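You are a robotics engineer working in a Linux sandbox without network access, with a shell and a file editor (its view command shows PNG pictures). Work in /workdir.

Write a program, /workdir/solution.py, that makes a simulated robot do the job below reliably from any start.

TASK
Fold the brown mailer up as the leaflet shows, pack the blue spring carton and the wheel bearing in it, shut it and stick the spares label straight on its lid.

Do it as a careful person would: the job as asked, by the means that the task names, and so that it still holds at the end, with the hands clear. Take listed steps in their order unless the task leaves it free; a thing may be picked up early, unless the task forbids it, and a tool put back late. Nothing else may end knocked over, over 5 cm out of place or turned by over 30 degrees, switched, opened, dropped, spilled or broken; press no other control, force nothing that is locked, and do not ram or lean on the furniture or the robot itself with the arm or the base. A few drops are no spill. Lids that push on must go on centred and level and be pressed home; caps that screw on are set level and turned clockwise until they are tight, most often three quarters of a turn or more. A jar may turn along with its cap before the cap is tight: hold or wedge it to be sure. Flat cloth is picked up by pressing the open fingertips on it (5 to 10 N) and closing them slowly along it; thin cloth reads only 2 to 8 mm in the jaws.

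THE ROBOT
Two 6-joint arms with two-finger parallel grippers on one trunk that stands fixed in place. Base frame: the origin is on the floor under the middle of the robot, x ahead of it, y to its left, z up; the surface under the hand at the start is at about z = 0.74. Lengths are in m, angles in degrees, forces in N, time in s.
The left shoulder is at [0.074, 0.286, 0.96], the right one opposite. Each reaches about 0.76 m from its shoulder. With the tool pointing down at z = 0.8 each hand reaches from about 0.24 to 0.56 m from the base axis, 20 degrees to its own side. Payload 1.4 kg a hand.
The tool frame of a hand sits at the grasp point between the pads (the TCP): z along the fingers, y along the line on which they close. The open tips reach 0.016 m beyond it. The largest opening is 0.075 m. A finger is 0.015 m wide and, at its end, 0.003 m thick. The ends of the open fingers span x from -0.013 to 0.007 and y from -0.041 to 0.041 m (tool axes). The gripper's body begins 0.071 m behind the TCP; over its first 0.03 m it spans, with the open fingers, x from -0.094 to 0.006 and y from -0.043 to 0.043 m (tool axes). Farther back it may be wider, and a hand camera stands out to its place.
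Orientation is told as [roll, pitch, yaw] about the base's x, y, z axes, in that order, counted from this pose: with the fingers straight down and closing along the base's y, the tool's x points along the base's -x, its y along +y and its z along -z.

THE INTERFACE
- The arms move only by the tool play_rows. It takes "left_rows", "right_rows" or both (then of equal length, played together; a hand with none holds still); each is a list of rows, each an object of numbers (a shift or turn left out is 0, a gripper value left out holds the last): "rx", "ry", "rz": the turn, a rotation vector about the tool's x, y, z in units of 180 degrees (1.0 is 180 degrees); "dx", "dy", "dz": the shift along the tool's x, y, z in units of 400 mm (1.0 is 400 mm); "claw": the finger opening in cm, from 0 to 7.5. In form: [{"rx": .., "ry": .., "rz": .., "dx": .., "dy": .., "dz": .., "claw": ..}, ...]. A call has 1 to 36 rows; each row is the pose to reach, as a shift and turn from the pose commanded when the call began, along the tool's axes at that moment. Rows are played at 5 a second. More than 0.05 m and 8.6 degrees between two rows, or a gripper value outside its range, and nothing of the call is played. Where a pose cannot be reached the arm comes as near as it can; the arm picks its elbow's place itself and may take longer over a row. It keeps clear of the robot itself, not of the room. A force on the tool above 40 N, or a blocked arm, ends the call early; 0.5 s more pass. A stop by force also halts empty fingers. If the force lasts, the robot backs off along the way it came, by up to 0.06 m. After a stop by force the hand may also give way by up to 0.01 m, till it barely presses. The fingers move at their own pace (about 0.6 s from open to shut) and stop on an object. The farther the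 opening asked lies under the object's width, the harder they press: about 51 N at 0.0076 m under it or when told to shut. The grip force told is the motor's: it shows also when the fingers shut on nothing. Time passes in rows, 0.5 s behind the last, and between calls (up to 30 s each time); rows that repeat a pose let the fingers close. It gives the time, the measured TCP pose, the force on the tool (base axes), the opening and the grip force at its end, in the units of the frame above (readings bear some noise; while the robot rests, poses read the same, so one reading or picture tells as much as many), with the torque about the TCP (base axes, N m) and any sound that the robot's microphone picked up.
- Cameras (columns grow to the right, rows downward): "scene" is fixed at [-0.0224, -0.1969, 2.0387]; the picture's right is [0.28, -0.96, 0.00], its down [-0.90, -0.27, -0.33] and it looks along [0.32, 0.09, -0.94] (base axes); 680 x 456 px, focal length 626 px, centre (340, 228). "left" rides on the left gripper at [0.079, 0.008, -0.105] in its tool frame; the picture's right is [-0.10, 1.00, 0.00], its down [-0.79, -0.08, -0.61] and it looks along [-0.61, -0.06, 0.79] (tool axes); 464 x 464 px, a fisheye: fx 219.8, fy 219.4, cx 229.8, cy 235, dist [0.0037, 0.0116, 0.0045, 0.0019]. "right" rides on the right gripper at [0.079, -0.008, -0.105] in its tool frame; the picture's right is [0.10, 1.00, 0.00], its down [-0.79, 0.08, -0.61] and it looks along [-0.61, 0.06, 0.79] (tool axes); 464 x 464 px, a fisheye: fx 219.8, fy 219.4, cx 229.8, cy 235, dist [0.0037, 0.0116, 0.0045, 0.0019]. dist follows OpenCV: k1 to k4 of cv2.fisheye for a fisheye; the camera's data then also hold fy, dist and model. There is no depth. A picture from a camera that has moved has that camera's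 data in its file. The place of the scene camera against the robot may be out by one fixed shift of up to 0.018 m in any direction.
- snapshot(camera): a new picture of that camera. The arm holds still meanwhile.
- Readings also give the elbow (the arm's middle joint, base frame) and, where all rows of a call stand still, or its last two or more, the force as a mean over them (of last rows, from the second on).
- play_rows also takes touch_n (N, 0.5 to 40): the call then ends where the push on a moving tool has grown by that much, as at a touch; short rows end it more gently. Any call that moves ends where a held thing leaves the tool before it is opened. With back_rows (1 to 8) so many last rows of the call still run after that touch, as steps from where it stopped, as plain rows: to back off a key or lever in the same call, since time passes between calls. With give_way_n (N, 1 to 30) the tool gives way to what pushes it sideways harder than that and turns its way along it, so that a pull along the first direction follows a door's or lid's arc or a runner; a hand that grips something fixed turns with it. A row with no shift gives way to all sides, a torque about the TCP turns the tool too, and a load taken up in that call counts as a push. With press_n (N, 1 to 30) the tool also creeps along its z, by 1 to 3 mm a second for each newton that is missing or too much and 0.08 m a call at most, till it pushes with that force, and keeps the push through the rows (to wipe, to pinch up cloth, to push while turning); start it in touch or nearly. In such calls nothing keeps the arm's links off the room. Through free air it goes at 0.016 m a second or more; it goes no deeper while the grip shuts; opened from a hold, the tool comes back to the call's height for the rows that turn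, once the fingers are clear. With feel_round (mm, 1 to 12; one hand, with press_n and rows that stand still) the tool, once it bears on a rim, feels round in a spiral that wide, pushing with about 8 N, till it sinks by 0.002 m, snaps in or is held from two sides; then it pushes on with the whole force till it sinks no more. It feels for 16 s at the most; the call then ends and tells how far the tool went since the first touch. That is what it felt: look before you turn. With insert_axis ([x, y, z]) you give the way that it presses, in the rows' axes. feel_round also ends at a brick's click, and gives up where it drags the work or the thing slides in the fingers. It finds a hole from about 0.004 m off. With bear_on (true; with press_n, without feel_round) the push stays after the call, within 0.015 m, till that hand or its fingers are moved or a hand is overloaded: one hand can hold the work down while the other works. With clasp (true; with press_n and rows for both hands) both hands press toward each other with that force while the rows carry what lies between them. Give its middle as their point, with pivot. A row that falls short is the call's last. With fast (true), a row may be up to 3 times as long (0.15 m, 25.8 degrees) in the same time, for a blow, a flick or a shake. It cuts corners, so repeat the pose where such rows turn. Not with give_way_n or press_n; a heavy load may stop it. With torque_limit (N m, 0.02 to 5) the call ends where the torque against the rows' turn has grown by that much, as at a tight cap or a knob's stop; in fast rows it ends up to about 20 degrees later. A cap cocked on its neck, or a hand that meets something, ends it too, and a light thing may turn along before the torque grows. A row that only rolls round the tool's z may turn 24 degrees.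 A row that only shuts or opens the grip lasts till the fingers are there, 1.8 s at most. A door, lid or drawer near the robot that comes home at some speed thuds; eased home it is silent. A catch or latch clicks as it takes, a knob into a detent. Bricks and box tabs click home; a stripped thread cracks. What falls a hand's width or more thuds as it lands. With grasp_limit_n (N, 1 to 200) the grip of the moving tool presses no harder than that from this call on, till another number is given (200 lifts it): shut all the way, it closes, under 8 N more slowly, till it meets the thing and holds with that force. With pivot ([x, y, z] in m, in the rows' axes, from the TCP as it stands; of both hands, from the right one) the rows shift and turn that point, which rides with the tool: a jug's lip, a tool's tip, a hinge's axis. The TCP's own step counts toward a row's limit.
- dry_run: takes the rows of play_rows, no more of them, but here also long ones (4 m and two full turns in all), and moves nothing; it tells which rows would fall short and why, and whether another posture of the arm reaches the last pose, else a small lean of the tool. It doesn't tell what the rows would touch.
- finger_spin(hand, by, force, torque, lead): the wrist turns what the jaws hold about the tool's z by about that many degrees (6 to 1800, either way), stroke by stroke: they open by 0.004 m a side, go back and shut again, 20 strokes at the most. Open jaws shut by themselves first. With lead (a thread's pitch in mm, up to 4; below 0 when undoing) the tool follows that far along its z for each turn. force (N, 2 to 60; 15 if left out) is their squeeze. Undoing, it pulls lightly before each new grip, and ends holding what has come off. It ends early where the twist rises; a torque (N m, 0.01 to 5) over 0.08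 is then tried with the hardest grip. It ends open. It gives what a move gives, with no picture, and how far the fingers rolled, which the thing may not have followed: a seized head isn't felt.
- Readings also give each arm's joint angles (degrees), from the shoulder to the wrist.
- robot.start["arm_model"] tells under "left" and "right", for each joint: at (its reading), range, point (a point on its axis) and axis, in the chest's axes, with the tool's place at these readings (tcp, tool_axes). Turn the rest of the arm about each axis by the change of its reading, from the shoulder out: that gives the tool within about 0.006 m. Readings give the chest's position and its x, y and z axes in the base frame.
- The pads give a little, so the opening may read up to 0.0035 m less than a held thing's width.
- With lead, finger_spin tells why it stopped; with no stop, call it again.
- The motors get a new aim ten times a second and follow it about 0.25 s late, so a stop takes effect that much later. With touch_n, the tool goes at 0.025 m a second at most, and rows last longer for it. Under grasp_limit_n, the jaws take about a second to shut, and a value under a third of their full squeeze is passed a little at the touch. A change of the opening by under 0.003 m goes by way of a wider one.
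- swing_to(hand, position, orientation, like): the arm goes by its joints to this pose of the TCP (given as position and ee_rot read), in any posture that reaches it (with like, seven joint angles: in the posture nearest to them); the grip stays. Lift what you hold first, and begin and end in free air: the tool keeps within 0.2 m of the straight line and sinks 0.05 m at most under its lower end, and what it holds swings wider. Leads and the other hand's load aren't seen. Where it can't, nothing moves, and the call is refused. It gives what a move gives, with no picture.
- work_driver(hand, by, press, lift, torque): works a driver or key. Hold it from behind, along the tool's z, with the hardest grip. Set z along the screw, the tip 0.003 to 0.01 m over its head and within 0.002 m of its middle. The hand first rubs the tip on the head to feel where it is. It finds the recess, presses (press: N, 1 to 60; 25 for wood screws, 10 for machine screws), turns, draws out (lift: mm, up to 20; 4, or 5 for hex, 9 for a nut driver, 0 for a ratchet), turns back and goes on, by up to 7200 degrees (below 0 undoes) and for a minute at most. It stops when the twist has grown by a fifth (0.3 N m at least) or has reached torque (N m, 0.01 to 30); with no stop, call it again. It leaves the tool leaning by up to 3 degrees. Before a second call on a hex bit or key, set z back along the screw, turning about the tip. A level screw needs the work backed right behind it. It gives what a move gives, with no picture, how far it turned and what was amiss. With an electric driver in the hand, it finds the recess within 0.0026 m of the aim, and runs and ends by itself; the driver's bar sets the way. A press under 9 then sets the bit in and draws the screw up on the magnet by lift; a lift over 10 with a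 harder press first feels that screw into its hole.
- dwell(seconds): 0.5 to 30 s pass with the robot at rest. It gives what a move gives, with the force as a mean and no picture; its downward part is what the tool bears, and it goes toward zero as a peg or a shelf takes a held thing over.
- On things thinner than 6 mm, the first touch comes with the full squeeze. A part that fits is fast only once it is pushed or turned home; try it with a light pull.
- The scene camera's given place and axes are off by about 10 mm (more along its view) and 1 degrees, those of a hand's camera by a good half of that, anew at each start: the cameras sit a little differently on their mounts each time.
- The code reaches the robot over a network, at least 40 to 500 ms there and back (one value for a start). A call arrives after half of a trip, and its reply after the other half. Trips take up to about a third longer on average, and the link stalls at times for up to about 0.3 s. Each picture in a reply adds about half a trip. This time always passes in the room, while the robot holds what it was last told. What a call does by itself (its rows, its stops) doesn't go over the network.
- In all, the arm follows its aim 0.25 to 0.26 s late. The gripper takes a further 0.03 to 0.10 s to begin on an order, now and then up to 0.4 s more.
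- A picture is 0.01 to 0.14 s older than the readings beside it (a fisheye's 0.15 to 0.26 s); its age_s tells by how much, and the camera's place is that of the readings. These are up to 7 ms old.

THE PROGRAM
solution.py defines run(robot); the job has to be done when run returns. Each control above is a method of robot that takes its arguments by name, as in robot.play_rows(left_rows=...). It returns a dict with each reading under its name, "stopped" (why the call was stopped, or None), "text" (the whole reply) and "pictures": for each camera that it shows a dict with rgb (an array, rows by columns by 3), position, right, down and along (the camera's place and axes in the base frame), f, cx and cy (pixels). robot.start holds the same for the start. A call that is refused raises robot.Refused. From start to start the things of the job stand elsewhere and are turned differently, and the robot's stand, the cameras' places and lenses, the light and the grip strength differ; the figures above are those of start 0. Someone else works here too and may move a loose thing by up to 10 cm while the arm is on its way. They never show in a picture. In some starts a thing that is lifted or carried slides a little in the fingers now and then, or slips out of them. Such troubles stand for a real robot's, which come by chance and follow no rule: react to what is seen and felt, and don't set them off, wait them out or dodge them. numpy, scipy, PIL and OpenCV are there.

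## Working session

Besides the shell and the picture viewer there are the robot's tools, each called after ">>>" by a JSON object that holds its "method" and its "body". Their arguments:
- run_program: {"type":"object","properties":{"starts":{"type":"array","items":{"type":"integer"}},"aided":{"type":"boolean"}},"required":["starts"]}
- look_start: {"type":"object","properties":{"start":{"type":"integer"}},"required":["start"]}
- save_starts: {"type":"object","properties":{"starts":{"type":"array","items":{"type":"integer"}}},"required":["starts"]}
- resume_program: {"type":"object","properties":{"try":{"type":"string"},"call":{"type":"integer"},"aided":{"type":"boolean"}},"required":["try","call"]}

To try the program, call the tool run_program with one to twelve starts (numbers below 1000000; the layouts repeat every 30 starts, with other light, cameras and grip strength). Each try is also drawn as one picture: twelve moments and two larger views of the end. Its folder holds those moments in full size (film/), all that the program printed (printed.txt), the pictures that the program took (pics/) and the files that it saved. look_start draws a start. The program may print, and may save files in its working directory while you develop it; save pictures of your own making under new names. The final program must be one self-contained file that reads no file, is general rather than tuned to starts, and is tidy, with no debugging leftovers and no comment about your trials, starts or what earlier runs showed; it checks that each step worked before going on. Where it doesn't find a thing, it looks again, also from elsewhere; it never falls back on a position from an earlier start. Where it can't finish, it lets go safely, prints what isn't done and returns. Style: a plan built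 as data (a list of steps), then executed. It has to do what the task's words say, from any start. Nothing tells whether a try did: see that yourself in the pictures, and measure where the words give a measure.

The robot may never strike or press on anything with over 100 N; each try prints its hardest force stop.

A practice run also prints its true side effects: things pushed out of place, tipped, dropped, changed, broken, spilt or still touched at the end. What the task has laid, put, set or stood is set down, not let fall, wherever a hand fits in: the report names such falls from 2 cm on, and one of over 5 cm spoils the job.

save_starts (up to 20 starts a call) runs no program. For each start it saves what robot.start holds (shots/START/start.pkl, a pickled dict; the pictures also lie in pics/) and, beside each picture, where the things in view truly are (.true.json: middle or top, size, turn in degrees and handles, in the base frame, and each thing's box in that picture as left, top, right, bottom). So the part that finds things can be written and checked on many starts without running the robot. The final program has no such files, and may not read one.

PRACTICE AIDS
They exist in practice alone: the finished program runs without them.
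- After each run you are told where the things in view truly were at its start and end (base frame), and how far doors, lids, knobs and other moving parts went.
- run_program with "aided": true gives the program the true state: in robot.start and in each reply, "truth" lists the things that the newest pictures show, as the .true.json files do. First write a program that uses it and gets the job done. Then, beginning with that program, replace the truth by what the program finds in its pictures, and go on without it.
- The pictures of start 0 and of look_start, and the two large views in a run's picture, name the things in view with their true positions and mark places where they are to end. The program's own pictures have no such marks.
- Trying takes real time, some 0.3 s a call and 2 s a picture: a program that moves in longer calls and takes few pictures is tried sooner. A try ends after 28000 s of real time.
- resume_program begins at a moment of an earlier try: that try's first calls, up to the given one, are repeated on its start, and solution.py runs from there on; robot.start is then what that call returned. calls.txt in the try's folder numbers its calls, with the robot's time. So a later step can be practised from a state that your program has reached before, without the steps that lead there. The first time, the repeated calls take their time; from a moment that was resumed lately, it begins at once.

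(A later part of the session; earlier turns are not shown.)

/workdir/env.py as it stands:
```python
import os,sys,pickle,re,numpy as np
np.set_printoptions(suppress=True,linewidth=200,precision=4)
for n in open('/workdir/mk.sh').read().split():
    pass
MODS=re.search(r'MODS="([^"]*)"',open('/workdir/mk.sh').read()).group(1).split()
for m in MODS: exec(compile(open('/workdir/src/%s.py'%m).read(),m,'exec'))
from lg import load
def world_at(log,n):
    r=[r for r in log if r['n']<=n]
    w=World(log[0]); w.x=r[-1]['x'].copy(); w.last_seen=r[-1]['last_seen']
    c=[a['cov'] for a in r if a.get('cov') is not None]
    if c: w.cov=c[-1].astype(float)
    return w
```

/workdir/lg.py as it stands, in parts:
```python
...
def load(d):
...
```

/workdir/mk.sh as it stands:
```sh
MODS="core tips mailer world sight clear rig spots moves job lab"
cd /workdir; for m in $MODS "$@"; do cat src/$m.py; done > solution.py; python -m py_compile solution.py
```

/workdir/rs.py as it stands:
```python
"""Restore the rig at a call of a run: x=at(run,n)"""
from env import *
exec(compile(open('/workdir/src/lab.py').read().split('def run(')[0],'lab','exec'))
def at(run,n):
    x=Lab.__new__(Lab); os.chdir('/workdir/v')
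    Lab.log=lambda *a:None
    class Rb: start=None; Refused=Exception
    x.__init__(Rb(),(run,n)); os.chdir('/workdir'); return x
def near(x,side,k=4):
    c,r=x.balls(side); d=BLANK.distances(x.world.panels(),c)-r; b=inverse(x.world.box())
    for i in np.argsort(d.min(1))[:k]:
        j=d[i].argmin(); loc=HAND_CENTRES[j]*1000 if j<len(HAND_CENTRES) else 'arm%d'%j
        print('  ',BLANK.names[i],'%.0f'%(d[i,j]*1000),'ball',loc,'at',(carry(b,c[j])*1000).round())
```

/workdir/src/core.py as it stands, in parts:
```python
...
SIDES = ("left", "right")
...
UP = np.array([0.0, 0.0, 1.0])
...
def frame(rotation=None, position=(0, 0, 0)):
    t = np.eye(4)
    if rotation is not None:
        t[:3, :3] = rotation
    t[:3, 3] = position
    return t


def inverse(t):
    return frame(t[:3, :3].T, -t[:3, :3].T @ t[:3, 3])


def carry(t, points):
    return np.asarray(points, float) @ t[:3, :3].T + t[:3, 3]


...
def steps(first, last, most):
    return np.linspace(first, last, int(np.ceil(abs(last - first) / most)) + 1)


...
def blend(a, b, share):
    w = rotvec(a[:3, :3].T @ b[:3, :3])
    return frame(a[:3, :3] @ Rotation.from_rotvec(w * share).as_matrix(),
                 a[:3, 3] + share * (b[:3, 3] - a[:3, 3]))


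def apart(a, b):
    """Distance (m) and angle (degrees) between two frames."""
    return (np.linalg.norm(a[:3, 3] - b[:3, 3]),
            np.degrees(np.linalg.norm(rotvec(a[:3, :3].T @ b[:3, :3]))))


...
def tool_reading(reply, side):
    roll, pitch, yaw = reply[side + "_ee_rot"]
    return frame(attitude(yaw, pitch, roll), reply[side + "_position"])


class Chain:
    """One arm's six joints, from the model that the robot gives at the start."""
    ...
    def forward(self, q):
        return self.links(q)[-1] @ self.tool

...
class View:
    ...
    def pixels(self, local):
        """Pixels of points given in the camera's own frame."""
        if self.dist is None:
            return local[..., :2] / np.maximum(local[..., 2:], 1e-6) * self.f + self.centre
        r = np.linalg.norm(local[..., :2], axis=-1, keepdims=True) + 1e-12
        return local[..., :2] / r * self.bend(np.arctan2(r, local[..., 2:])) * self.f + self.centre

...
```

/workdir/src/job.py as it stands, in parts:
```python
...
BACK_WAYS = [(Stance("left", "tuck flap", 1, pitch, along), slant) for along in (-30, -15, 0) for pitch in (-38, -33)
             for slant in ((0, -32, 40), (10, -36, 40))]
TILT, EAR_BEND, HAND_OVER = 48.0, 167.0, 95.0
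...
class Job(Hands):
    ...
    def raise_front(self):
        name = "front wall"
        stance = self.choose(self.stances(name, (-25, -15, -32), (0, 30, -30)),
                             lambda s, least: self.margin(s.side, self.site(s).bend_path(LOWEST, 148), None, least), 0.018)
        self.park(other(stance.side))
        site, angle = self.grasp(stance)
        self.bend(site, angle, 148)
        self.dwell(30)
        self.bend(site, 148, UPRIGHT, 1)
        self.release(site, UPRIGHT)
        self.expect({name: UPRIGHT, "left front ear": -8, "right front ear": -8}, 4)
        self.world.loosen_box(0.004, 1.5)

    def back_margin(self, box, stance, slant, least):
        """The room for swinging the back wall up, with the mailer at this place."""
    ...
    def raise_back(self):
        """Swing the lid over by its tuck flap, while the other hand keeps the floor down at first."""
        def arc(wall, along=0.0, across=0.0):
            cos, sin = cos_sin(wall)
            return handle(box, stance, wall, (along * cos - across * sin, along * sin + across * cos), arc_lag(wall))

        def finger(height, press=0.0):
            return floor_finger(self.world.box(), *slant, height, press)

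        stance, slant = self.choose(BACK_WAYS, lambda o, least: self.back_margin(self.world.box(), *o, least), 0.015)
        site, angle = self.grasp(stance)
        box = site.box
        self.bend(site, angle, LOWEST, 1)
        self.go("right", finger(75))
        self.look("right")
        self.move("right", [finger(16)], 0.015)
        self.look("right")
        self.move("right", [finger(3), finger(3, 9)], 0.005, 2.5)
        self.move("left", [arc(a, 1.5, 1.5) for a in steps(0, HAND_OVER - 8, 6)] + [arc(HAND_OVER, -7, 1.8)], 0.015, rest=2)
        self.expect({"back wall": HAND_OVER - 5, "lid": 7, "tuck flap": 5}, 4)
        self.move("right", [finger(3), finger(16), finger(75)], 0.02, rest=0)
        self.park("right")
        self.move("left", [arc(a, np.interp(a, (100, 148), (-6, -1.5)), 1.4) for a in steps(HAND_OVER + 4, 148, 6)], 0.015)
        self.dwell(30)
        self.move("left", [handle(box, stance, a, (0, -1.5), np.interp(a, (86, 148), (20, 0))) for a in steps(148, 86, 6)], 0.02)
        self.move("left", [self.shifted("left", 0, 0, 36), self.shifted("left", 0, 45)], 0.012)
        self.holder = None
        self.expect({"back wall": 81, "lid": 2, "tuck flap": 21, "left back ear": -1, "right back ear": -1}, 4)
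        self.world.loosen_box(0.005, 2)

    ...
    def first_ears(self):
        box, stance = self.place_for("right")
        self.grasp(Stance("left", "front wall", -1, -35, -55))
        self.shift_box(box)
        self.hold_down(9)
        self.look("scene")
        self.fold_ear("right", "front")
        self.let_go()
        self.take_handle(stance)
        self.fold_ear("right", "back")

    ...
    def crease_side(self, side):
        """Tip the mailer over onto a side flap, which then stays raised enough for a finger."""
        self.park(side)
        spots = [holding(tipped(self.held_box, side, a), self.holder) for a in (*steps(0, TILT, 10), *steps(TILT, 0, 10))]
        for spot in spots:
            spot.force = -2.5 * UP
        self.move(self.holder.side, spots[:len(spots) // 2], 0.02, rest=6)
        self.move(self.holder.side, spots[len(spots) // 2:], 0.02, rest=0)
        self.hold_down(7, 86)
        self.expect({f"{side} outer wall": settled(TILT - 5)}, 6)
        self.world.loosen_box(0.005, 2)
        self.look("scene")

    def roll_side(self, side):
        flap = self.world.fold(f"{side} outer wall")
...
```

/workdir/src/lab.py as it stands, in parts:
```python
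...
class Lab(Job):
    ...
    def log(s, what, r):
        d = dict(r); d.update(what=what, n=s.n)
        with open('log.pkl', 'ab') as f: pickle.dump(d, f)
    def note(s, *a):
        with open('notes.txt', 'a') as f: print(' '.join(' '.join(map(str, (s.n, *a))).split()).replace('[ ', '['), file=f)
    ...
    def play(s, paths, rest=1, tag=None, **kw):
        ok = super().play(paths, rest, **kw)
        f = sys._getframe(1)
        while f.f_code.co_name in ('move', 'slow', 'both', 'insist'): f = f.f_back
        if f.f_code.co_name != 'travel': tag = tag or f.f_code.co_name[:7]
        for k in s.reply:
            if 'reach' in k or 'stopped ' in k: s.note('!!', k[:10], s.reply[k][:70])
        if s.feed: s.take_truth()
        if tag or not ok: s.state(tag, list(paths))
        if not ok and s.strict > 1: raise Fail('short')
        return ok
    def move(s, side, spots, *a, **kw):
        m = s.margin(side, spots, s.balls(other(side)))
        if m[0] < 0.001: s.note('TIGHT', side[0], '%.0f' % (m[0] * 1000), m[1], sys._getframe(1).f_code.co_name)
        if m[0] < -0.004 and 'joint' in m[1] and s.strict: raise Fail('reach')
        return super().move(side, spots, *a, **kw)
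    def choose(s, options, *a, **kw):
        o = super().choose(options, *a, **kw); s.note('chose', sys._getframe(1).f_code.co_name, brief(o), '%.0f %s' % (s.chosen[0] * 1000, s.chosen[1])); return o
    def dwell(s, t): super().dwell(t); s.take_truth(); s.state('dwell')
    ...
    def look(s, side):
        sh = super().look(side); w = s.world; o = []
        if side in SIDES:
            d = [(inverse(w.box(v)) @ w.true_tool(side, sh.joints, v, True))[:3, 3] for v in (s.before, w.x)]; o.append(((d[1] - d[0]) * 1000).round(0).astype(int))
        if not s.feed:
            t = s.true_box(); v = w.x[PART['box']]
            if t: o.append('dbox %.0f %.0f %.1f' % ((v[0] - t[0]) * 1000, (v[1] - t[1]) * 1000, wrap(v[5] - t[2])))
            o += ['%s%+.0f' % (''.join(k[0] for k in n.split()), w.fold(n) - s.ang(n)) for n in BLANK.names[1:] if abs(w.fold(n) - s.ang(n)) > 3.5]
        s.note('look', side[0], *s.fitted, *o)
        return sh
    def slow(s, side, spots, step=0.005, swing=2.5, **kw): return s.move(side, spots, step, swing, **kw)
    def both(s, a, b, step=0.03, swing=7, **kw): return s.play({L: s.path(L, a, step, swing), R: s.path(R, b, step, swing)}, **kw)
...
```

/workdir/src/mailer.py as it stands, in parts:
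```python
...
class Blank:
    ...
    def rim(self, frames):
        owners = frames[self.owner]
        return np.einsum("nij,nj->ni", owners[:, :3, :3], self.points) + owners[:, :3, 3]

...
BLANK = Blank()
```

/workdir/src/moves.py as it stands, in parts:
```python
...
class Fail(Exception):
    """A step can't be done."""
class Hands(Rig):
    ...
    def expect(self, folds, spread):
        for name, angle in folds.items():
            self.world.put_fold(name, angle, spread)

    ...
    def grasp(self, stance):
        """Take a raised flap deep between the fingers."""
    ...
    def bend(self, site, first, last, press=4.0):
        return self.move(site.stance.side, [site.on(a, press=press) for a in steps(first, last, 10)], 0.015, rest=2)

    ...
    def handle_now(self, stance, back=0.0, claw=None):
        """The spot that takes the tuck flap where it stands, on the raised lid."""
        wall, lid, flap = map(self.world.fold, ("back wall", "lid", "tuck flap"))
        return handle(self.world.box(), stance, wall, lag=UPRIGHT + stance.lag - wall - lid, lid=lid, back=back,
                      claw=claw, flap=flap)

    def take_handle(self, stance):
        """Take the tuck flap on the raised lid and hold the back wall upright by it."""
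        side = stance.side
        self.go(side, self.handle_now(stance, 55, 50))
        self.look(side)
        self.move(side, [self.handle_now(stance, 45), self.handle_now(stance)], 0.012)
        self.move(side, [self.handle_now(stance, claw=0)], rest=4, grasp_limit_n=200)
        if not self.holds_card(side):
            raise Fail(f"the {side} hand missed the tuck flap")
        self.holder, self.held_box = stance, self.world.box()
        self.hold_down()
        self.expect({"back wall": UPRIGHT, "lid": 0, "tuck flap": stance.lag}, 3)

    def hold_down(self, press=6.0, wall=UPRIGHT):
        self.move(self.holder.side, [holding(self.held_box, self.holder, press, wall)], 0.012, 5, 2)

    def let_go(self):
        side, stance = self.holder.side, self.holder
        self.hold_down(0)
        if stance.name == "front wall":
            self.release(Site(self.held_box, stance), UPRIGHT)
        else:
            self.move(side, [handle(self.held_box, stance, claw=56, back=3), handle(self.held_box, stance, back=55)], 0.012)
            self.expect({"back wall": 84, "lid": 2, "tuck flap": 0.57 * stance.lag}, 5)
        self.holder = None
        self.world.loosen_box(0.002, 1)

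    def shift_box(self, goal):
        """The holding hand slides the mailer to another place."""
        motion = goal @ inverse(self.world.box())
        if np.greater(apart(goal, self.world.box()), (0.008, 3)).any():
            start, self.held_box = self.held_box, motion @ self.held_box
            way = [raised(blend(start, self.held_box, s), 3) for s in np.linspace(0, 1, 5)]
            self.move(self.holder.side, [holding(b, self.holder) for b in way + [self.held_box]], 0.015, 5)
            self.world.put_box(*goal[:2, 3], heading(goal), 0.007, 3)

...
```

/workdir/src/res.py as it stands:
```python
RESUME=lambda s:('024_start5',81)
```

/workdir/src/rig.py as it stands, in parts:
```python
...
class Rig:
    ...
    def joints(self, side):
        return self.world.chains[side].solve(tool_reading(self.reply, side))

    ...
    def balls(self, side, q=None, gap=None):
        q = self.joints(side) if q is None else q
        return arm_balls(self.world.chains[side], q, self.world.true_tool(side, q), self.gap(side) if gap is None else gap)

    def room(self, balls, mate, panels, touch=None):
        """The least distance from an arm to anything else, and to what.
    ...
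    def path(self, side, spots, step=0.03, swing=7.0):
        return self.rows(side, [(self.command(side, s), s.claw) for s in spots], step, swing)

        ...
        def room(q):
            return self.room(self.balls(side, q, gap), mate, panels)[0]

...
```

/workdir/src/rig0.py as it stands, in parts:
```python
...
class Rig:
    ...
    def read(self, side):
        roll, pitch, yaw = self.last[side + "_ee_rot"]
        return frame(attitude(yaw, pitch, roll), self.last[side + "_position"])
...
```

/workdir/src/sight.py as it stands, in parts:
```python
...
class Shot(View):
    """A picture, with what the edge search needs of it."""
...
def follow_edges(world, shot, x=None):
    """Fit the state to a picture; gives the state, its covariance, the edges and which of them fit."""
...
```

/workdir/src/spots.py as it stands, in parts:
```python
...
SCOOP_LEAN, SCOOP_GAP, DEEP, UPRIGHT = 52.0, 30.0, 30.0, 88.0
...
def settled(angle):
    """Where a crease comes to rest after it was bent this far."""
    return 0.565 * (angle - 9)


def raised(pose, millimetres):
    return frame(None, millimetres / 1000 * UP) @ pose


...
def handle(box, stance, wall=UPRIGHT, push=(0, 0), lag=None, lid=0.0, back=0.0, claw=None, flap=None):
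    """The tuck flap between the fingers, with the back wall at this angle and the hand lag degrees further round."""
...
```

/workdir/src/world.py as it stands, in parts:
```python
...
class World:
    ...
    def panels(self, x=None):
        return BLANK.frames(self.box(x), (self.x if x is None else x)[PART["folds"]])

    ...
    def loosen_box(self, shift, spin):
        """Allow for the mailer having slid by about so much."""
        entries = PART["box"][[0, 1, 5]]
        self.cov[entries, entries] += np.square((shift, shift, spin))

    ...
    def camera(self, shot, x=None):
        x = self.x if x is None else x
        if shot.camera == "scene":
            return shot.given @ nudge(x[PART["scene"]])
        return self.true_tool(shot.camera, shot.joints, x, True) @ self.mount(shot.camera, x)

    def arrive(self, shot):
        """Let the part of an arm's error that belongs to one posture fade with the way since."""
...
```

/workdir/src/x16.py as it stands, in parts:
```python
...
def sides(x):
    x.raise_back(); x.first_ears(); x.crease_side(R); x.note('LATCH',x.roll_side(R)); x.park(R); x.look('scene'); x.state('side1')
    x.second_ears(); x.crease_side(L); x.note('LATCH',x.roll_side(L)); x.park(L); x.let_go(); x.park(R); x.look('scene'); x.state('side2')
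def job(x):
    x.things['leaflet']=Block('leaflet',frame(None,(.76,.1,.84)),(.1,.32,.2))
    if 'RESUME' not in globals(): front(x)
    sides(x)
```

```bash
cd /workdir && python - <<'E'
import re
def sub(f,a,b):
    s=open(f).read(); assert s.count(a)==1,(f,a,s.count(a)); open(f,'w').write(s.replace(a,b))
sub('src/moves.py','''        return handle(self.world.box(), stance, wall, lag=UPRIGHT + stance.lag - wall - lid, lid=lid, back=back,
                      claw=claw, flap=flap)''','''        return handle(self.world.box(), stance, wall, lag=max(flap, 105 - wall - lid), lid=lid, back=back, claw=claw, flap=flap)''')
sub('src/moves.py','''        self.holder, self.held_box = stance, self.world.box()
        self.hold_down()
        self.expect({"back wall": UPRIGHT, "lid": 0, "tuck flap": stance.lag}, 3)
''','''        self.holder, self.held_box = stance, self.world.box()
        first = self.handle_now(stance)
        first.force = -6 * UP
        self.move(side, [first], rest=1)
        self.world.loosen_box(0.006, 1.5)
        self.expect({"back wall": UPRIGHT, "lid": 0, "tuck flap": stance.lag}, 3)
        self.steady()

    def steady(self):
        """Press the held mailer down, see where it has come to lie, and bring its wall upright there."""
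        self.hold_down()
        self.look("scene")
        slid = carry(inverse(self.held_box), self.world.box()[:3, 3])[1]
        self.held_box = self.held_box @ frame(None, (0, slid, 0))
        if abs(slid) > 0.002:
            self.hold_down()
''')
sub('src/moves.py','''way = [raised(blend(start, self.held_box, s), 3) for s in np.linspace(0, 1, 5)]''','''way = [raised(blend(start, self.held_box, s), 2) for s in np.linspace(0, 1, 5)]''')
sub('src/moves.py','''0.57 * stance.lag}''','''stance.lag - 4}''')
sub('src/job.py','''        self.move("left", [handle(box, stance, a, (0, -1.5), np.interp(a, (86, 148), (20, 0))) for a in steps(148, 86, 6)], 0.02)
''','''        self.move("left", [handle(box, stance, a, (0, -np.interp(a, (86, 148), (4, 1.5))), np.interp(a, (86, 148), (66, 0)))
                           for a in steps(148, 86, 6)], 0.02, rest=3)
        self.move("left", [handle(box, stance, 84, (0, -3), 42), handle(box, stance, 84, lag=42)], 0.02)
''')
sub('src/job.py','"tuck flap": 21,','"tuck flap": 41,')
sub('src/job.py','''        self.shift_box(box)
        self.hold_down()
        self.look("scene")
''','''        self.shift_box(box)
        self.steady()
''')
sub('src/job.py','''        self.hold_down(7, 86)
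        self.expect({f"{side} outer wall": settled(TILT - 5)}, 6)
        self.world.loosen_box(0.005, 2)
        self.look("scene")
''','''        self.expect({f"{side} outer wall": settled(TILT - 5)}, 6)
        self.world.loosen_box(0.005, 2)
        self.steady()
        self.hold_down(7, 86)
''')
sub('src/job.py','''        stance, slant = self.choose(BACK_WAYS, lambda o, least: self.back_margin(self.world.box(), *o, least), 0.015)
        site, angle = self.grasp(stance)
        box = site.box
''','''        stance, slant = self.choose(BACK_WAYS, lambda o, least: self.back_margin(self.world.box(), *o, least), 0.015)
        site, angle = self.grasp(stance)
        box = site.box
''')
sub('src/job.py','''        self.dwell(30)
        self.move("left", [handle(''','''        self.dwell(30)
        self.finish_back()

    def finish_back(self):
        box, stance = self.held_box, self.holder
        self.move("left", [handle(''')
sub('src/lab.py','''        if not ok and s.strict > 1: raise Fail('short')''','''        if not ok and s.strict > 1 and not any('held thing' in str(v) for v in s.reply.values() if isinstance(v, str)): raise Fail('short')''')
sub('src/lab.py','''        s.note('look', side[0], *s.fitted, *o)
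''','''        s.note('look', side[0], *s.fitted, *o)
        if s.strict > 1 and s.fitted[0] < 15 and s.fitted[1] > 60: s.strict = 1; raise Fail('lost')
''')
sub('src/x16.py','''    x.raise_back(); x.first_ears()''','''    x.strict=2; x.finish_back(); x.first_ears()''')
E
echo "RESUME=lambda s:('025_start5',97)" > src/res.py; sh mk.sh x16 res
```

```text
(no output)
```

>>> {"method": "resume_program", "body": {"try": "025_start5", "call": 97, "aided": true}}

```text
start 5: the program ran to its end; ended at 366 s after 29 calls; force stops 0; side effects: sp box flap is still touched; picture: runs/026_start5/film.png
truly, at the start (base frame, m): brown mailer middle [0.385, 0.005, 0.741], turned 9.0 degrees; blue spring carton middle [0.534, 0.252, 0.749], turned 119.0 degrees; brown mailer inside top [0.384, 0.008, 0.743], turned 9.0 degrees; wheel bearing middle [0.501, 0.423, 0.748], turned -44.0 degrees; spares label middle [0.414, -0.232, 0.815], turned -107.0 degrees; brown mailer left front ear middle [0.285, -0.097, 0.741], turned to -0.0 degrees (shut 90.0, open 0.0); brown mailer left outer wall middle [0.263, -0.015, 0.741], turned to -0.0 degrees (shut 90.0, open 0.0); brown mailer left wall top middle [0.231, -0.02, 0.741], turned to -0.0 degrees (shut 90.0, open 0.0); brown mailer left inner wall middle [0.199, -0.025, 0.741], turned to -0.0 degrees (shut 90.0, open 0.0); brown mailer front wall middle [0.398, -0.08, 0.741], turned to 0.0 degrees (shut 90.0, open 0.0); brown mailer left back ear middle [0.258, 0.07, 0.741], turned to 0.0 degrees (shut 90.0, open 0.0); label feeder middle [0.45, -0.243, 0.777], turned -107.0 degrees; brown mailer back wall middle [0.371, 0.09, 0.741], turned to -0.0 degrees (shut 90.0, open 0.0); brown mailer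 tuck flap middle [0.345, 0.253, 0.741], turned to -0.0 degrees (shut 90.0, open 0.0); brown mailer right front ear middle [0.511, -0.061, 0.741], turned to -0.0 degrees (shut 90.0, open 0.0); brown mailer left lid wing middle [0.255, 0.157, 0.741], turned to 0.0 degrees (shut 90.0, open 0.0)
truly, at the end (base frame, m): brown mailer middle [0.42, 0.193, 0.741], turned -83.0 degrees; blue spring carton middle [0.313, 0.497, 0.749], turned -120.0 degrees; brown mailer inside top [0.424, 0.193, 0.743], turned -83.0 degrees; wheel bearing middle [0.303, 0.593, 0.748], turned 60.0 degrees; spares label middle [0.414, -0.232, 0.815], turned -107.0 degrees; brown mailer right back ear middle [0.493, 0.086, 0.769], turned to -1.2 degrees (shut 90.0, open 0.0); brown mailer tuck flap middle [0.468, 0.198, 0.929], turned to 45.4 degrees (shut 90.0, open 0.0); brown mailer right wall top middle [0.438, 0.038, 0.742], turned to 0.0 degrees (shut 90.0, open 0.0); brown mailer right outer wall middle [0.434, 0.071, 0.742], turned to 0.4 degrees (shut 90.0, open 0.0); brown mailer right inner wall middle [0.442, 0.006, 0.742], turned to -0.0 degrees (shut 90.0, open 0.0); brown mailer lid middle [0.484, 0.2, 0.855], turned to 3.8 degrees (shut 90.0, open 0.0); brown mailer left lid wing middle [0.471, 0.303, 0.856], turned to 0.3 degrees (shut 90.0, open 0.0); brown mailer right lid wing middle [0.496, 0.097, 0.856], turned to 0.2 degrees (shut 90.0, open 0.0); brown mailer right front ear middle [0.397, 0.101, 0.771], turned to 93.7 degrees (shut 90.0, open 0.0); brown mailer back wall middle [0.479, 0.2, 0.771], turned to 84.1 degrees (shut 90.0, open 0.0); brown mailer left back ear middle [0.466, 0.314, 0.769], turned to -1.2 degrees (shut 90.0, open 0.0)
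truly, parts that move: brown mailer left front ear turns from 90 (shut) to 0 (open) degrees: -0 at the start, -7.3 to -0 on the way, -7.2 at the end; brown mailer left outer wall turns from 90 (shut) to 0 (open) degrees: -0 at the start, -0 to 0.4 on the way, 0.1 at the end; brown mailer left wall top turns from 90 (shut) to 0 (open) degrees: -0 at the start, -0 to -0 on the way, -0 at the end; brown mailer left inner wall turns from 90 (shut) to 0 (open) degrees: -0 at the start, -0 to -0 on the way, -0 at the end; brown mailer front wall turns from 90 (shut) to 0 (open) degrees: 0 at the start, 0 to 87.7 on the way, 86.3 at the end; brown mailer left back ear turns from 90 (shut) to 0 (open) degrees: 0 at the start, -5.1 to 0.4 on the way, -1.2 at the end; brown mailer back wall turns from 90 (shut) to 0 (open) degrees: -0 at the start, -0 to 138.1 on the way, 84.1 at the end; brown mailer tuck flap turns from 90 (shut) to 0 (open) degrees: -0 at the start, -0 to 45.4 on the way, 45.4 at the end
```

```bash
cd /workdir && cut -c1-200 runs/026_start5/notes.txt
```

```text
98 finish_ L[-17 -39 169]g2/50F[2 -2 0] fw=85 bw=113 l=4 tf=32 lfe=-7 rfe=-7 box 432 211 -24
99 finish_ L[-19 -6 191]g2/50F[2 -1 -1] bw=102 l=3 tf=19 box 428 199 -22 tilt3
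100 finish_ L[-45 -20 217]g36/0F[0 1 -1] bw=81 l=1 box 423 196 -21
100 chose place_for ((0.41 0.19 -84) (left tuck flap -1 30 35 45)) 12 right lid wing
102 look l 123 167 [1 -1 0]
103 grasp L[-55 -57 34]g30/0F[0 0 1]
104 grasp L[-55 -57 34]g2/50F[0 0 0]
105 shift_b L[-55 -58 35]g2/50F[0 0 0] fw=87 bw=79 box 415 192 -83
106 hold_do L[-56 -59 32]g2/50F[0 1 8]
107 look s 188 261
109 look r 142 281 [1 0 0]
110 sweep R[124 -84 29]g0/38F[2 -1 0] rfe=-3
111 sweep R[76 -28 33]g0/38F[2 0 1] rfe=123
112 sweep R[57 -42 31]g0/39F[0 2 1] rfe=167
113 sweep R[109 -28 25]g0/38F[-2 1 0] rfe=94
114 sweep R[117 -37 70]g0/38F[0 1 -1]
115 hold_do L[-54 -59 33]g2/50F[0 0 0]
116 release L[-55 -63 75]g36/0F[0 1 0]
118 look l 151 236 [2 -2 1]
119 take_ha L[-34 83 202]g50/0F[-1 0 1]
120 take_ha L[-36 77 200]g2/50F[0 -1 1] tf=25 box 422 193 -83
121 take_ha L[-36 78 198]g2/50F[0 1 5]
122 hold_do L[-36 41 193]g2/50F[-1 2 6] bw=84 l=4 tf=45
123 look s 130 243
125 look r 0 131 [0 0 0]
125 FAIL lost
126 look s 153 243
```

```bash
cd /workdir && ls runs/026_start5/pics/*.png | tr '\n' ' '; cat > ov.py <<'E'
"""Overlay: python ov.py run n [n...] -> v/a.png ; n = note number of the look"""
from rs import *
import sys
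def pics(run):
    out={}; f=open('/workdir/runs/%s/log.pkl'%run,'rb')
    while True:
        try: d=pickle.load(f)
        except EOFError: break
        if d['what']=='snapshot': out[d['n']]=d
    return out
def overlay(w,sh,x=None,k=1.5,fit=None,e=None):
    im=cv2.resize(sh.rgb[...,::-1].copy(),None,fx=k,fy=k,interpolation=cv2.INTER_CUBIC); x=w.x if x is None else x
    P=w.panels(x); cam=w.camera(sh,x); pts=BLANK.rim(P); loc=carry(inverse(cam),pts); px=sh.pixels(loc)
    for p,z in zip(px,loc[:,2]):
        if z>0 or sh.dist is not None: cv2.circle(im,tuple(((p+.5)*k).astype(int)),0,(255,0,0),-1)
    if e is not None:
        for p,f in zip(e.pixels,fit): cv2.circle(im,tuple(((p+.5)*k).astype(int)),1,(0,255,0) if f else (0,0,255),-1)
    return im
if __name__=='__main__':
    run=sys.argv[1]; D=pics(run); ims=[]
    for n in map(int,sys.argv[2:]):
        x=at(run,n-1); cam=list(D[n]['pictures'])[0]; sh=Shot(D[n]['pictures'][cam],cam,x.world); x.world.arrive(sh)
        v,cov,e,fit=follow_edges(x.world,sh); print(n,cam,fit.sum(),len(fit)); ims.append(overlay(x.world,sh,v,696/sh.rgb.shape[0],fit,e))
    cv2.imwrite('/workdir/v/a.png',np.hstack(ims))
E
python ov.py 026_start5 125 109
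```

```text
runs/026_start5/pics/135_left.png runs/026_start5/pics/141_scene.png runs/026_start5/pics/143_right.png runs/026_start5/pics/153_left.png runs/026_start5/pics/159_scene.png runs/026_start5/pics/161_right.png runs/026_start5/pics/162_scene.png 125 right 0 131
109 right 142 281
```

View /workdir/v/a.png

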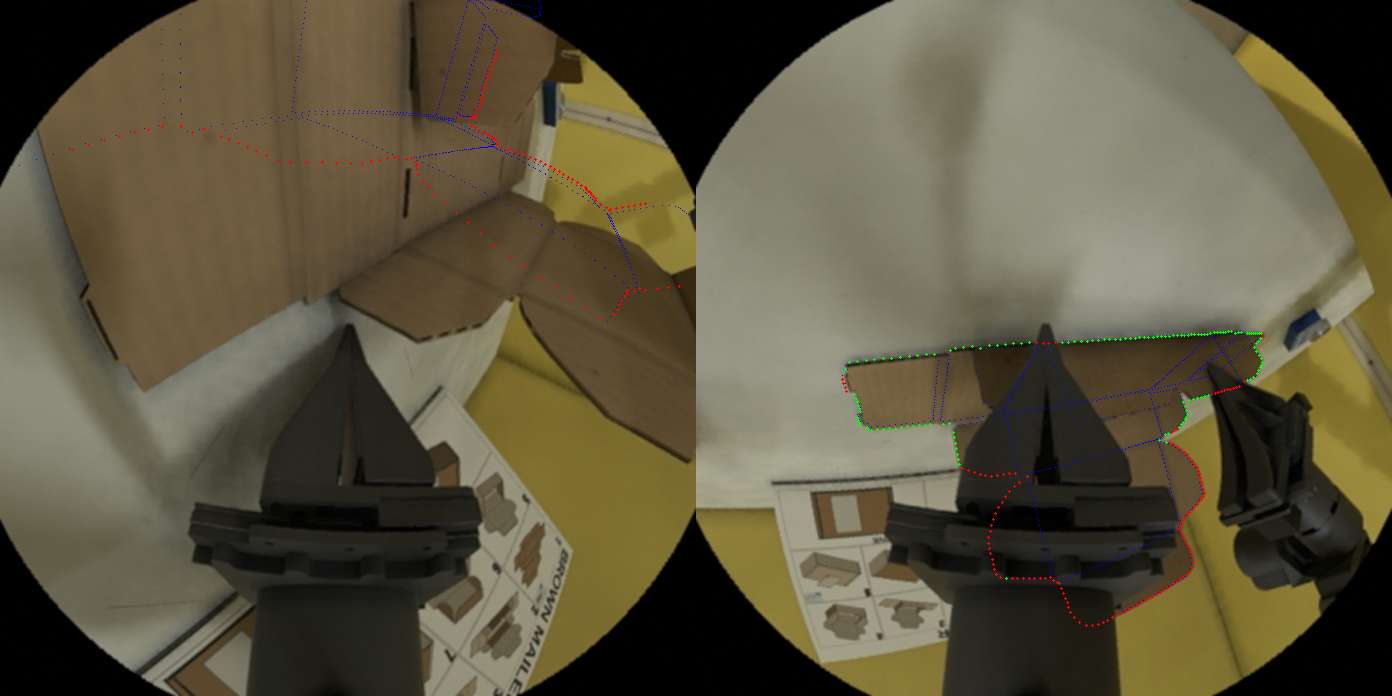

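```bash
cd /workdir && cat > t_a.py <<'E'
from ov import *
run='026_start5'; D=pics(run); n=125; x=at(run,n-1); sh=Shot(D[n]['pictures'][R],R,x.world); w=x.world
print(apart(w.camera(sh),sh.given), sh.joints.round(1), x.joints(R).round(1), x.aim[R].round(1), x.reply['right_joint angles'], w.chains[R].limits.T)
print(apart(tool_reading(x.reply,R),sh.given@inverse(w.mounts[R])), D[n]['pictures'][R]['age_s'])
print(x.reply['text'][:900])
E
python t_a.py
```

```text
(np.float64(0.01756937844727272), np.float64(6.826497923366969)) [25.9 86.1 17.3 33.9 43.2 34.2] [25.8 87.1 17.6 35.1 43.2 34.1] [26.2 88.2 20.9 36.3 43.5 34.1] [25.9, 86.7, 0.0, 18.3, 34.8, 43.2, 34.1] [[-148.  -88.    2.  -88.    2. -118.]
 [ 173.  118.  175.   88.  178.  118.]]
(np.float64(0.015077587391062096), np.float64(2.3367052792277723)) 0.195
t: 364.1
left_position: [0.4476, 0.2423, 0.9434]
left_ee_rot: [-48.4, 18.9, 74.4]
left_contact_force: [0.9, -1.0, 6.1]
left_mean force: [0.75, -0.16, 5.67]
left_wrist_torque: [0.06, -0.06, 0.11]
left_finger_gap: 0.0019
left_gripper_force: 49.7
left_joint angles: [-9.9, 2.3, 0.0, 134.1, 0.9, 58.9, 85.5]
left_elbow: [0.0888, 0.3062, 1.2246]
right_position: [0.5556, 0.0936, 0.8165]
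right_ee_rot: [57.6, -12.9, 2.7]
right_contact_force: [-1.7, -3.1, 4.8]
right_mean force: [-2.22, -2.65, 3.57]
right_wrist_torque: [0.02, -0.1, 0.02]
right_finger_gap: 0.0002
right_gripper_force: 38.8
right_joint angles: [25.9, 86.7, 0.0, 18.3, 34.8, 43.2, 34.1]
right_elbow: [0.3185, -0.1759, 0.9756]
right joints allow a turn about the tool's z of: [80.0, -150.0]
chest position: [-0.0001, -0.0001, 0.9601]
chest axes: [[1.0, 0.0, 0.0001], [0.0, 1.0, 0.0001], [-0.0001, -0.0001, 1.0]]
```

```bash
cd /workdir && cat > t_a.py <<'E'
from ov import *
run='026_start5'; D=pics(run); n=125; x=at(run,n-1); sh=Shot(D[n]['pictures'][R],R,x.world); w=x.world; w.arrive(sh)
a=overlay(w,sh)
sh.joints=x.joints(R); b=overlay(w,sh)
cv2.imwrite('v/a.png',np.hstack([a,b]))
print(w.chains[R].forward(x.aim[R])[:3,3], (sh.given@inverse(w.mounts[R]))[:3,3], x.reply['right_position'])
print(x.room(x.balls(R),x.balls(L),w.panels()), {k:b.pose[:3,3] for k,b in x.things.items()})
E
python t_a.py
```

```text
[0.539  0.0895 0.7843] [0.5611 0.0965 0.8302] [0.5556, 0.0936, 0.8165]
(np.float64(0.04016948030914932), 'leaflet') {'feeder': array([ 0.45 , -0.243,  0.777]), 'leaflet': array([0.76, 0.1 , 0.84]), 'bearing': array([0.303, 0.593, 0.748]), 'carton': array([0.313, 0.497, 0.749])}
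```

View /workdir/v/a.png

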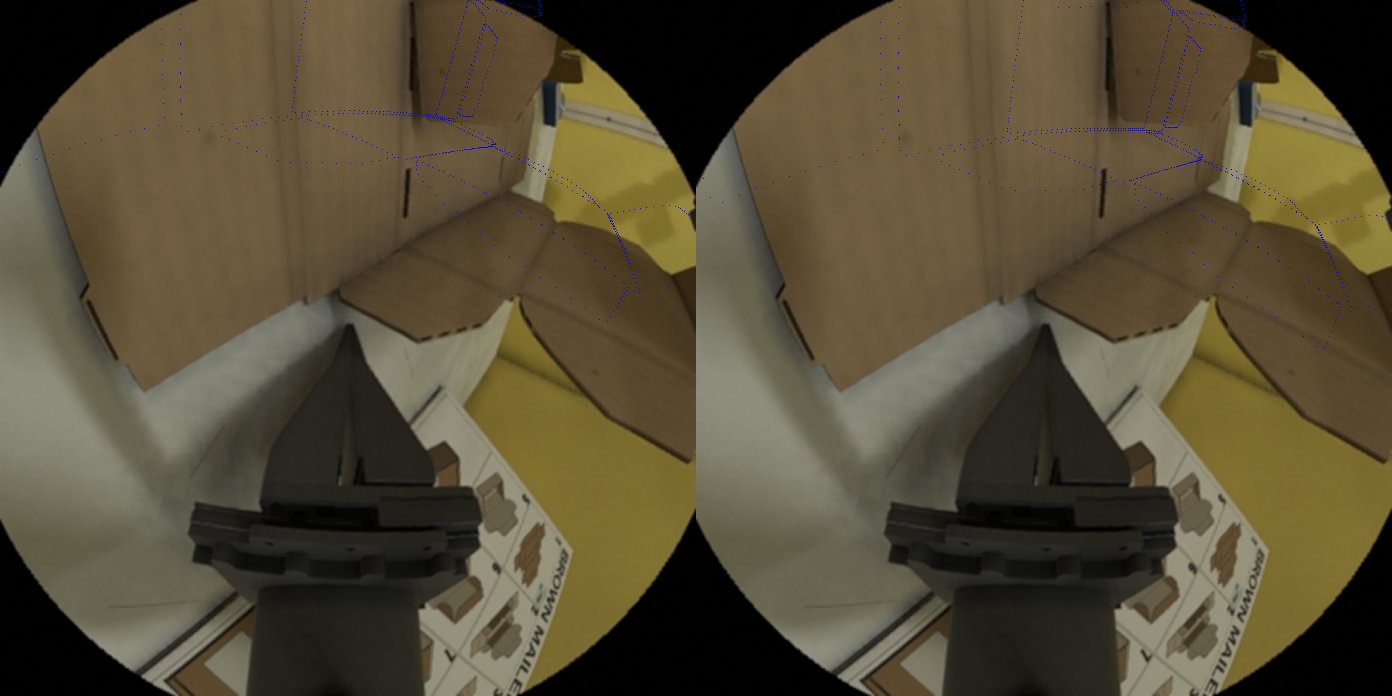

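```bash
cd /workdir && cat > src/y2.py <<'E'
def job(x):
    def p(): x.note(x.reply['t'], x.reply['right_position'], x.reply['right_joint angles'], x.reply['right_contact_force'], x.world.chains[R].forward(x.aim[R])[:3,3].round(4))
    p()
    for k in range(4): x.reply=x.robot.dwell(seconds=.5); p()
    x.look(R)
RESUME=lambda s:('026_start5',124)
E
sh mk.sh y2; grep -n "" runs/026_start5/calls.txt | sed -n 120,127p | cut -c1-200
```

```text
120:120 355.7 s play_rows
121:121 357.2 s play_rows
122:122 359.7 s play_rows
123:123 360.1 s snapshot
124:124 364.1 s play_rows
125:125 364.4 s snapshot
126:126 365.1 s snapshot
```

>>> {"method": "resume_program", "body": {"try": "026_start5", "call": 124, "aided": true}}

```text
start 5: the program ran to its end; ended at 371 s after 6 calls; force stops 1, the hardest at 40 N; side effects: sp box flap is still touched; picture: runs/027_start5/film.png
truly, at the start (base frame, m): brown mailer middle [0.385, 0.005, 0.741], turned 9.0 degrees; blue spring carton middle [0.534, 0.252, 0.749], turned 119.0 degrees; brown mailer inside top [0.384, 0.008, 0.743], turned 9.0 degrees; wheel bearing middle [0.501, 0.423, 0.748], turned -44.0 degrees; spares label middle [0.414, -0.232, 0.815], turned -107.0 degrees; brown mailer left front ear middle [0.285, -0.097, 0.741], turned to -0.0 degrees (shut 90.0, open 0.0); brown mailer left outer wall middle [0.263, -0.015, 0.741], turned to -0.0 degrees (shut 90.0, open 0.0); brown mailer left wall top middle [0.231, -0.02, 0.741], turned to -0.0 degrees (shut 90.0, open 0.0); brown mailer left inner wall middle [0.199, -0.025, 0.741], turned to -0.0 degrees (shut 90.0, open 0.0); brown mailer front wall middle [0.398, -0.08, 0.741], turned to 0.0 degrees (shut 90.0, open 0.0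); brown mailer left back ear middle [0.258, 0.07, 0.741], turned to 0.0 degrees (shut 90.0, open 0.0); label feeder middle [0.45, -0.243, 0.777], turned -107.0 degrees; brown mailer back wall middle [0.371, 0.09, 0.741], turned to -0.0 degrees (shut 90.0, open 0.0); brown mailer tuck flap middle [0.345, 0.253, 0.741], turned to -0.0 degrees (shut 90.0, open 0.0); brown mailer right front ear middle [0.511, -0.061, 0.741], turned to -0.0 degrees (shut 90.0, open 0.0); brown mailer left lid wing middle [0.255, 0.157, 0.741], turned to 0.0 degrees (shut 90.0, open 0.0)
truly, at the end (base frame, m): brown mailer middle [0.439, 0.193, 0.743], turned -84.0 degrees; blue spring carton middle [0.313, 0.497, 0.749], turned -120.0 degrees; brown mailer inside top [0.443, 0.193, 0.745], turned -84.0 degrees; wheel bearing middle [0.303, 0.593, 0.748], turned 60.0 degrees; spares label middle [0.414, -0.232, 0.815], turned -107.0 degrees; brown mailer right back ear middle [0.509, 0.085, 0.773], turned to -1.2 degrees (shut 90.0, open 0.0); brown mailer tuck flap middle [0.469, 0.197, 0.932], turned to 39.4 degrees (shut 90.0, open 0.0); brown mailer right lid wing middle [0.503, 0.096, 0.86], turned to 0.2 degrees (shut 90.0, open 0.0); brown mailer right outer wall middle [0.453, 0.071, 0.744], turned to 0.4 degrees (shut 90.0, open 0.0); brown mailer right wall top middle [0.457, 0.038, 0.745], turned to 0.0 degrees (shut 90.0, open 0.0); brown mailer lid middle [0.491, 0.199, 0.858], turned to 3.7 degrees (shut 90.0, open 0.0); brown mailer right inner wall middle [0.461, 0.006, 0.745], turned to -0.0 degrees (shut 90.0, open 0.0); brown mailer left lid wing middle [0.479, 0.302, 0.858], turned to 0.3 degrees (shut 90.0, open 0.0); brown mailer right front ear middle [0.415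, 0.101, 0.773], turned to 93.7 degrees (shut 90.0, open 0.0); brown mailer back wall middle [0.495, 0.199, 0.774], turned to 89.2 degrees (shut 90.0, open 0.0); brown mailer left back ear middle [0.483, 0.313, 0.772], turned to -1.2 degrees (shut 90.0, open 0.0)
truly, parts that move: brown mailer left front ear turns from 90 (shut) to 0 (open) degrees: -0 at the start, -7.3 to -0 on the way, -7.2 at the end; brown mailer left outer wall turns from 90 (shut) to 0 (open) degrees: -0 at the start, -0 to 0.1 on the way, 0.1 at the end; brown mailer left wall top turns from 90 (shut) to 0 (open) degrees: -0 at the start, -0 to -0 on the way, -0 at the end; brown mailer left inner wall turns from 90 (shut) to 0 (open) degrees: -0 at the start, -0 to -0 on the way, -0 at the end; brown mailer front wall turns from 90 (shut) to 0 (open) degrees: 0 at the start, 0 to 87.7 on the way, 86.2 at the end; brown mailer left back ear turns from 90 (shut) to 0 (open) degrees: 0 at the start, -5.1 to 0 on the way, -1.2 at the end; brown mailer back wall turns from 90 (shut) to 0 (open) degrees: -0 at the start, -0 to 138.1 on the way, 89.2 at the end; brown mailer tuck flap turns from 90 (shut) to 0 (open) degrees: -0 at the start, -0 to 45.4 on the way, 39.4 at the end
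```

```bash
cd /workdir && cut -c1-200 runs/027_start5/notes.txt
```

```text
124 364.1 [0.5556, 0.0936, 0.8165] [25.9, 86.7, 0.0, 18.3, 34.8, 43.2, 34.1] [-1.7, -3.1, 4.8] [0.539 0.0895 0.7843]
125 365.5 [0.5679, 0.0985, 0.8493] [25.3, 82.2, 0.0, 24.1, 26.0, 40.3, 35.5] [-20.3, -10.9, 10.9] [0.539 0.0895 0.7843]
126 366.5 [0.5516, 0.0924, 0.8079] [25.2, 83.5, 0.0, 29.8, 24.1, 38.9, 36.2] [-0.2, 0.5, -1.6] [0.539 0.0895 0.7843]
127 367.9 [0.5428, 0.0869, 0.7905] [25.2, 84.6, 0.0, 29.7, 27.5, 39.5, 36.2] [-4.3, -1.8, -1.3] [0.539 0.0895 0.7843]
128 369.3 [0.5429, 0.0869, 0.7908] [25.2, 84.6, 0.0, 29.7, 27.5, 39.5, 36.2] [-5.6, -1.9, -1.0] [0.539 0.0895 0.7843]
129 look r 52 175 [-7 -3 -1]
130 look s 154 236
```

```bash
cd /workdir && cat > t_a.py <<'E'
from rs import *
import glob
rows=[]
for d in sorted(glob.glob('runs/0[12]*_start*')):
    if not os.path.exists(d+'/states.pkl'): continue
    first=pickle.load(open(d+'/log.pkl','rb')); ch={s:Chain(first,s) for s in SIDES}; f=open(d+'/states.pkl','rb'); last={}
    while True:
        try: s=pickle.load(f)
        except EOFError: break
        for k in SIDES:
            a=s['aim'][k]
            if a[2]<42 and not np.array_equal(last.get(k),a):
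                last[k]=a; T=tool_reading(s['reply'],k); e=apart(T,ch[k].forward(a)); q=np.array(s['reply'][k+'_joint angles'])
                rows.append((round(a[2],1),d[5:],s['n'],k[0],q[3],round(e[0]*1000),round(e[1],1),np.round(s['reply'][k+'_contact_force']).astype(int)))
for r in sorted(rows,key=lambda r:r[0])[:40]: print(*r)
E
python t_a.py; python - <<'E'
import pickle
f=open('/workdir/runs/027_start5/log.pkl','rb')
for i in range(4):
    d=pickle.load(f)
    if i in(1,2): print({k:v for k,v in d.items() if 'stop' in k or 'sound' in k})
E
```

```text
13.8 025_start5 145 r 23.4 24 3.8 [0 0 1]
13.8 025_start5 146 r 25.3 10 2.3 [-19 -22   3]
13.8 025_start5 147 r 26.5 11 2.7 [-22 -23   2]
13.8 025_start5 148 r 25.0 15 2.8 [-9 -8  2]
13.8 025_start5 149 r 23.5 18 2.3 [2 7 0]
13.8 025_start5 151 r 26.5 11 1.8 [-16 -17  -1]
13.8 025_start5 152 r 25.4 9 1.7 [ -9 -10  -1]
13.8 025_start5 184 r 20.3 42 6.6 [-4 -4  4]
14.2 025_start5 121 r 18.3 32 4.5 [-3 -2  3]
14.4 025_start5 142 r 23.6 10 3.1 [-18 -19   9]
20.9 026_start5 124 r 18.3 37 5.7 [-2 -3  5]
20.9 027_start5 124 r 18.3 37 5.7 [-2 -3  5]
25.7 025_start5 126 r 26.1 0 0.0 [ 4  4 -1]
26.6 025_start5 144 r 26.7 0 0.0 [ 7  4 -2]
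26.7 025_start5 143 r 26.6 0 0.0 [ 7  6 -1]
27.1 025_start5 125 r 24.7 33 5.6 [-15 -21   3]
27.9 025_start5 163 r 27.1 38 4.4 [-2 -1  0]
28.7 025_start5 123 r 29.3 0 0.0 [ 3  2 -2]
29.0 025_start5 164 r 29.8 9 2.5 [-16  -5  -3]
37.0 025_start5 141 r 35.9 16 1.9 [-2 -3  0]
40.7 025_start5 153 r 39.4 6 0.8 [8 7 2]
41.8 025_start5 140 r 40.1 15 0.8 [-1 -1  0]
{'stopped': None}
{'stopped': 'stopped (right hand): the force on the tool passed its limit at 40 N (the readings are from after the stop); the commanded pose is now the measured one', 'stops so far': '1, the hardest at 40 N', 'stopped (right hand)': 'the force on the tool passed its limit at 40 N (the readings are from after the stop); the commanded pose is now the measured one'}
```

```bash
cd /workdir
cat t_lay.py | head -60; ls *.py v | head -80
```

```text
import pickle,json,sys
exec(open('src/core.py').read()); exec(open('src/flat0.py').read())
tiles=[]
S=3.6e-3; W,H=330,230
def px(p): p=np.asarray(p); return np.c_[(0.62-p[:,1])/S,(0.92-p[:,0])/S]
for k in range(30):
    st=pickle.load(open(f'shots/{k}/start.pkl','rb')); v=View(st['pictures']['scene'])
    u,w=np.meshgrid(np.arange(W),np.arange(H)); P=np.stack([0.92-w*S,0.62-u*S,0*u+TABLE],-1)
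    im=np.ascontiguousarray(cv2.remap(v.rgb,*v.project(P).astype('f4').transpose(2,0,1),cv2.INTER_LINEAR)[...,::-1])
    T={}
    import glob
    for f in glob.glob(f'shots/{k}/pics/*.true.json'):
        for t in json.load(open(f))['things']: T[t['name']]=t
    b=boxof(list(T.values()))
    cv2.polylines(im,[px(carry(b,np.c_[OUT,0*OUT[:,0]])).astype('i4')],True,(0,0,255),1)
    for n,c in (('blue spring carton',(255,0,0)),('wheel bearing',(0,140,255)),('spares label',(0,255,0))):
        if n not in T: continue
        t=T[n]; sz=np.array(t['size'])/2; f=frame(turn(UP,t['yaw']),t['centre'])
        cv2.polylines(im,[px(carry(f,np.array([[1,1,0],[1,-1,0],[-1,-1,0],[-1,1,0]])*sz)).astype('i4')],True,c,2)
    cv2.drawMarker(im,tuple(px([[0.4,0]])[0].astype(int).tolist()),(255,0,255),0,10)
    cv2.putText(im,str(k),(2,14),0,.55,(255,255,255),2)
    tiles.append(im)
cv2.imwrite('v/a.png',np.vstack([np.hstack(tiles[i*5:i*5+5]) for i in range(6)]))
env.py
fake.py
geo.py
lg.py
mont.py
off.py
ov.py
rs.py
solution.py
t_a.py
t_b.py
t_c.py
t_c0.py
t_cal.py
t_cal2.py
t_d.py
t_ekf.py
t_hand.py
t_kp.py
t_lay.py
t_rect.py
t_tip.py
t_ws.py

v:
a.png
b.png
fake_start125
fake_start155
fake_start35
fake_start5
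fake_start95
m0.png
m12.png
m18.png
m24.png
m6.png
med.npy
```

```bash
cd /workdir && python t_lay.py
```

```text
(no output)
```

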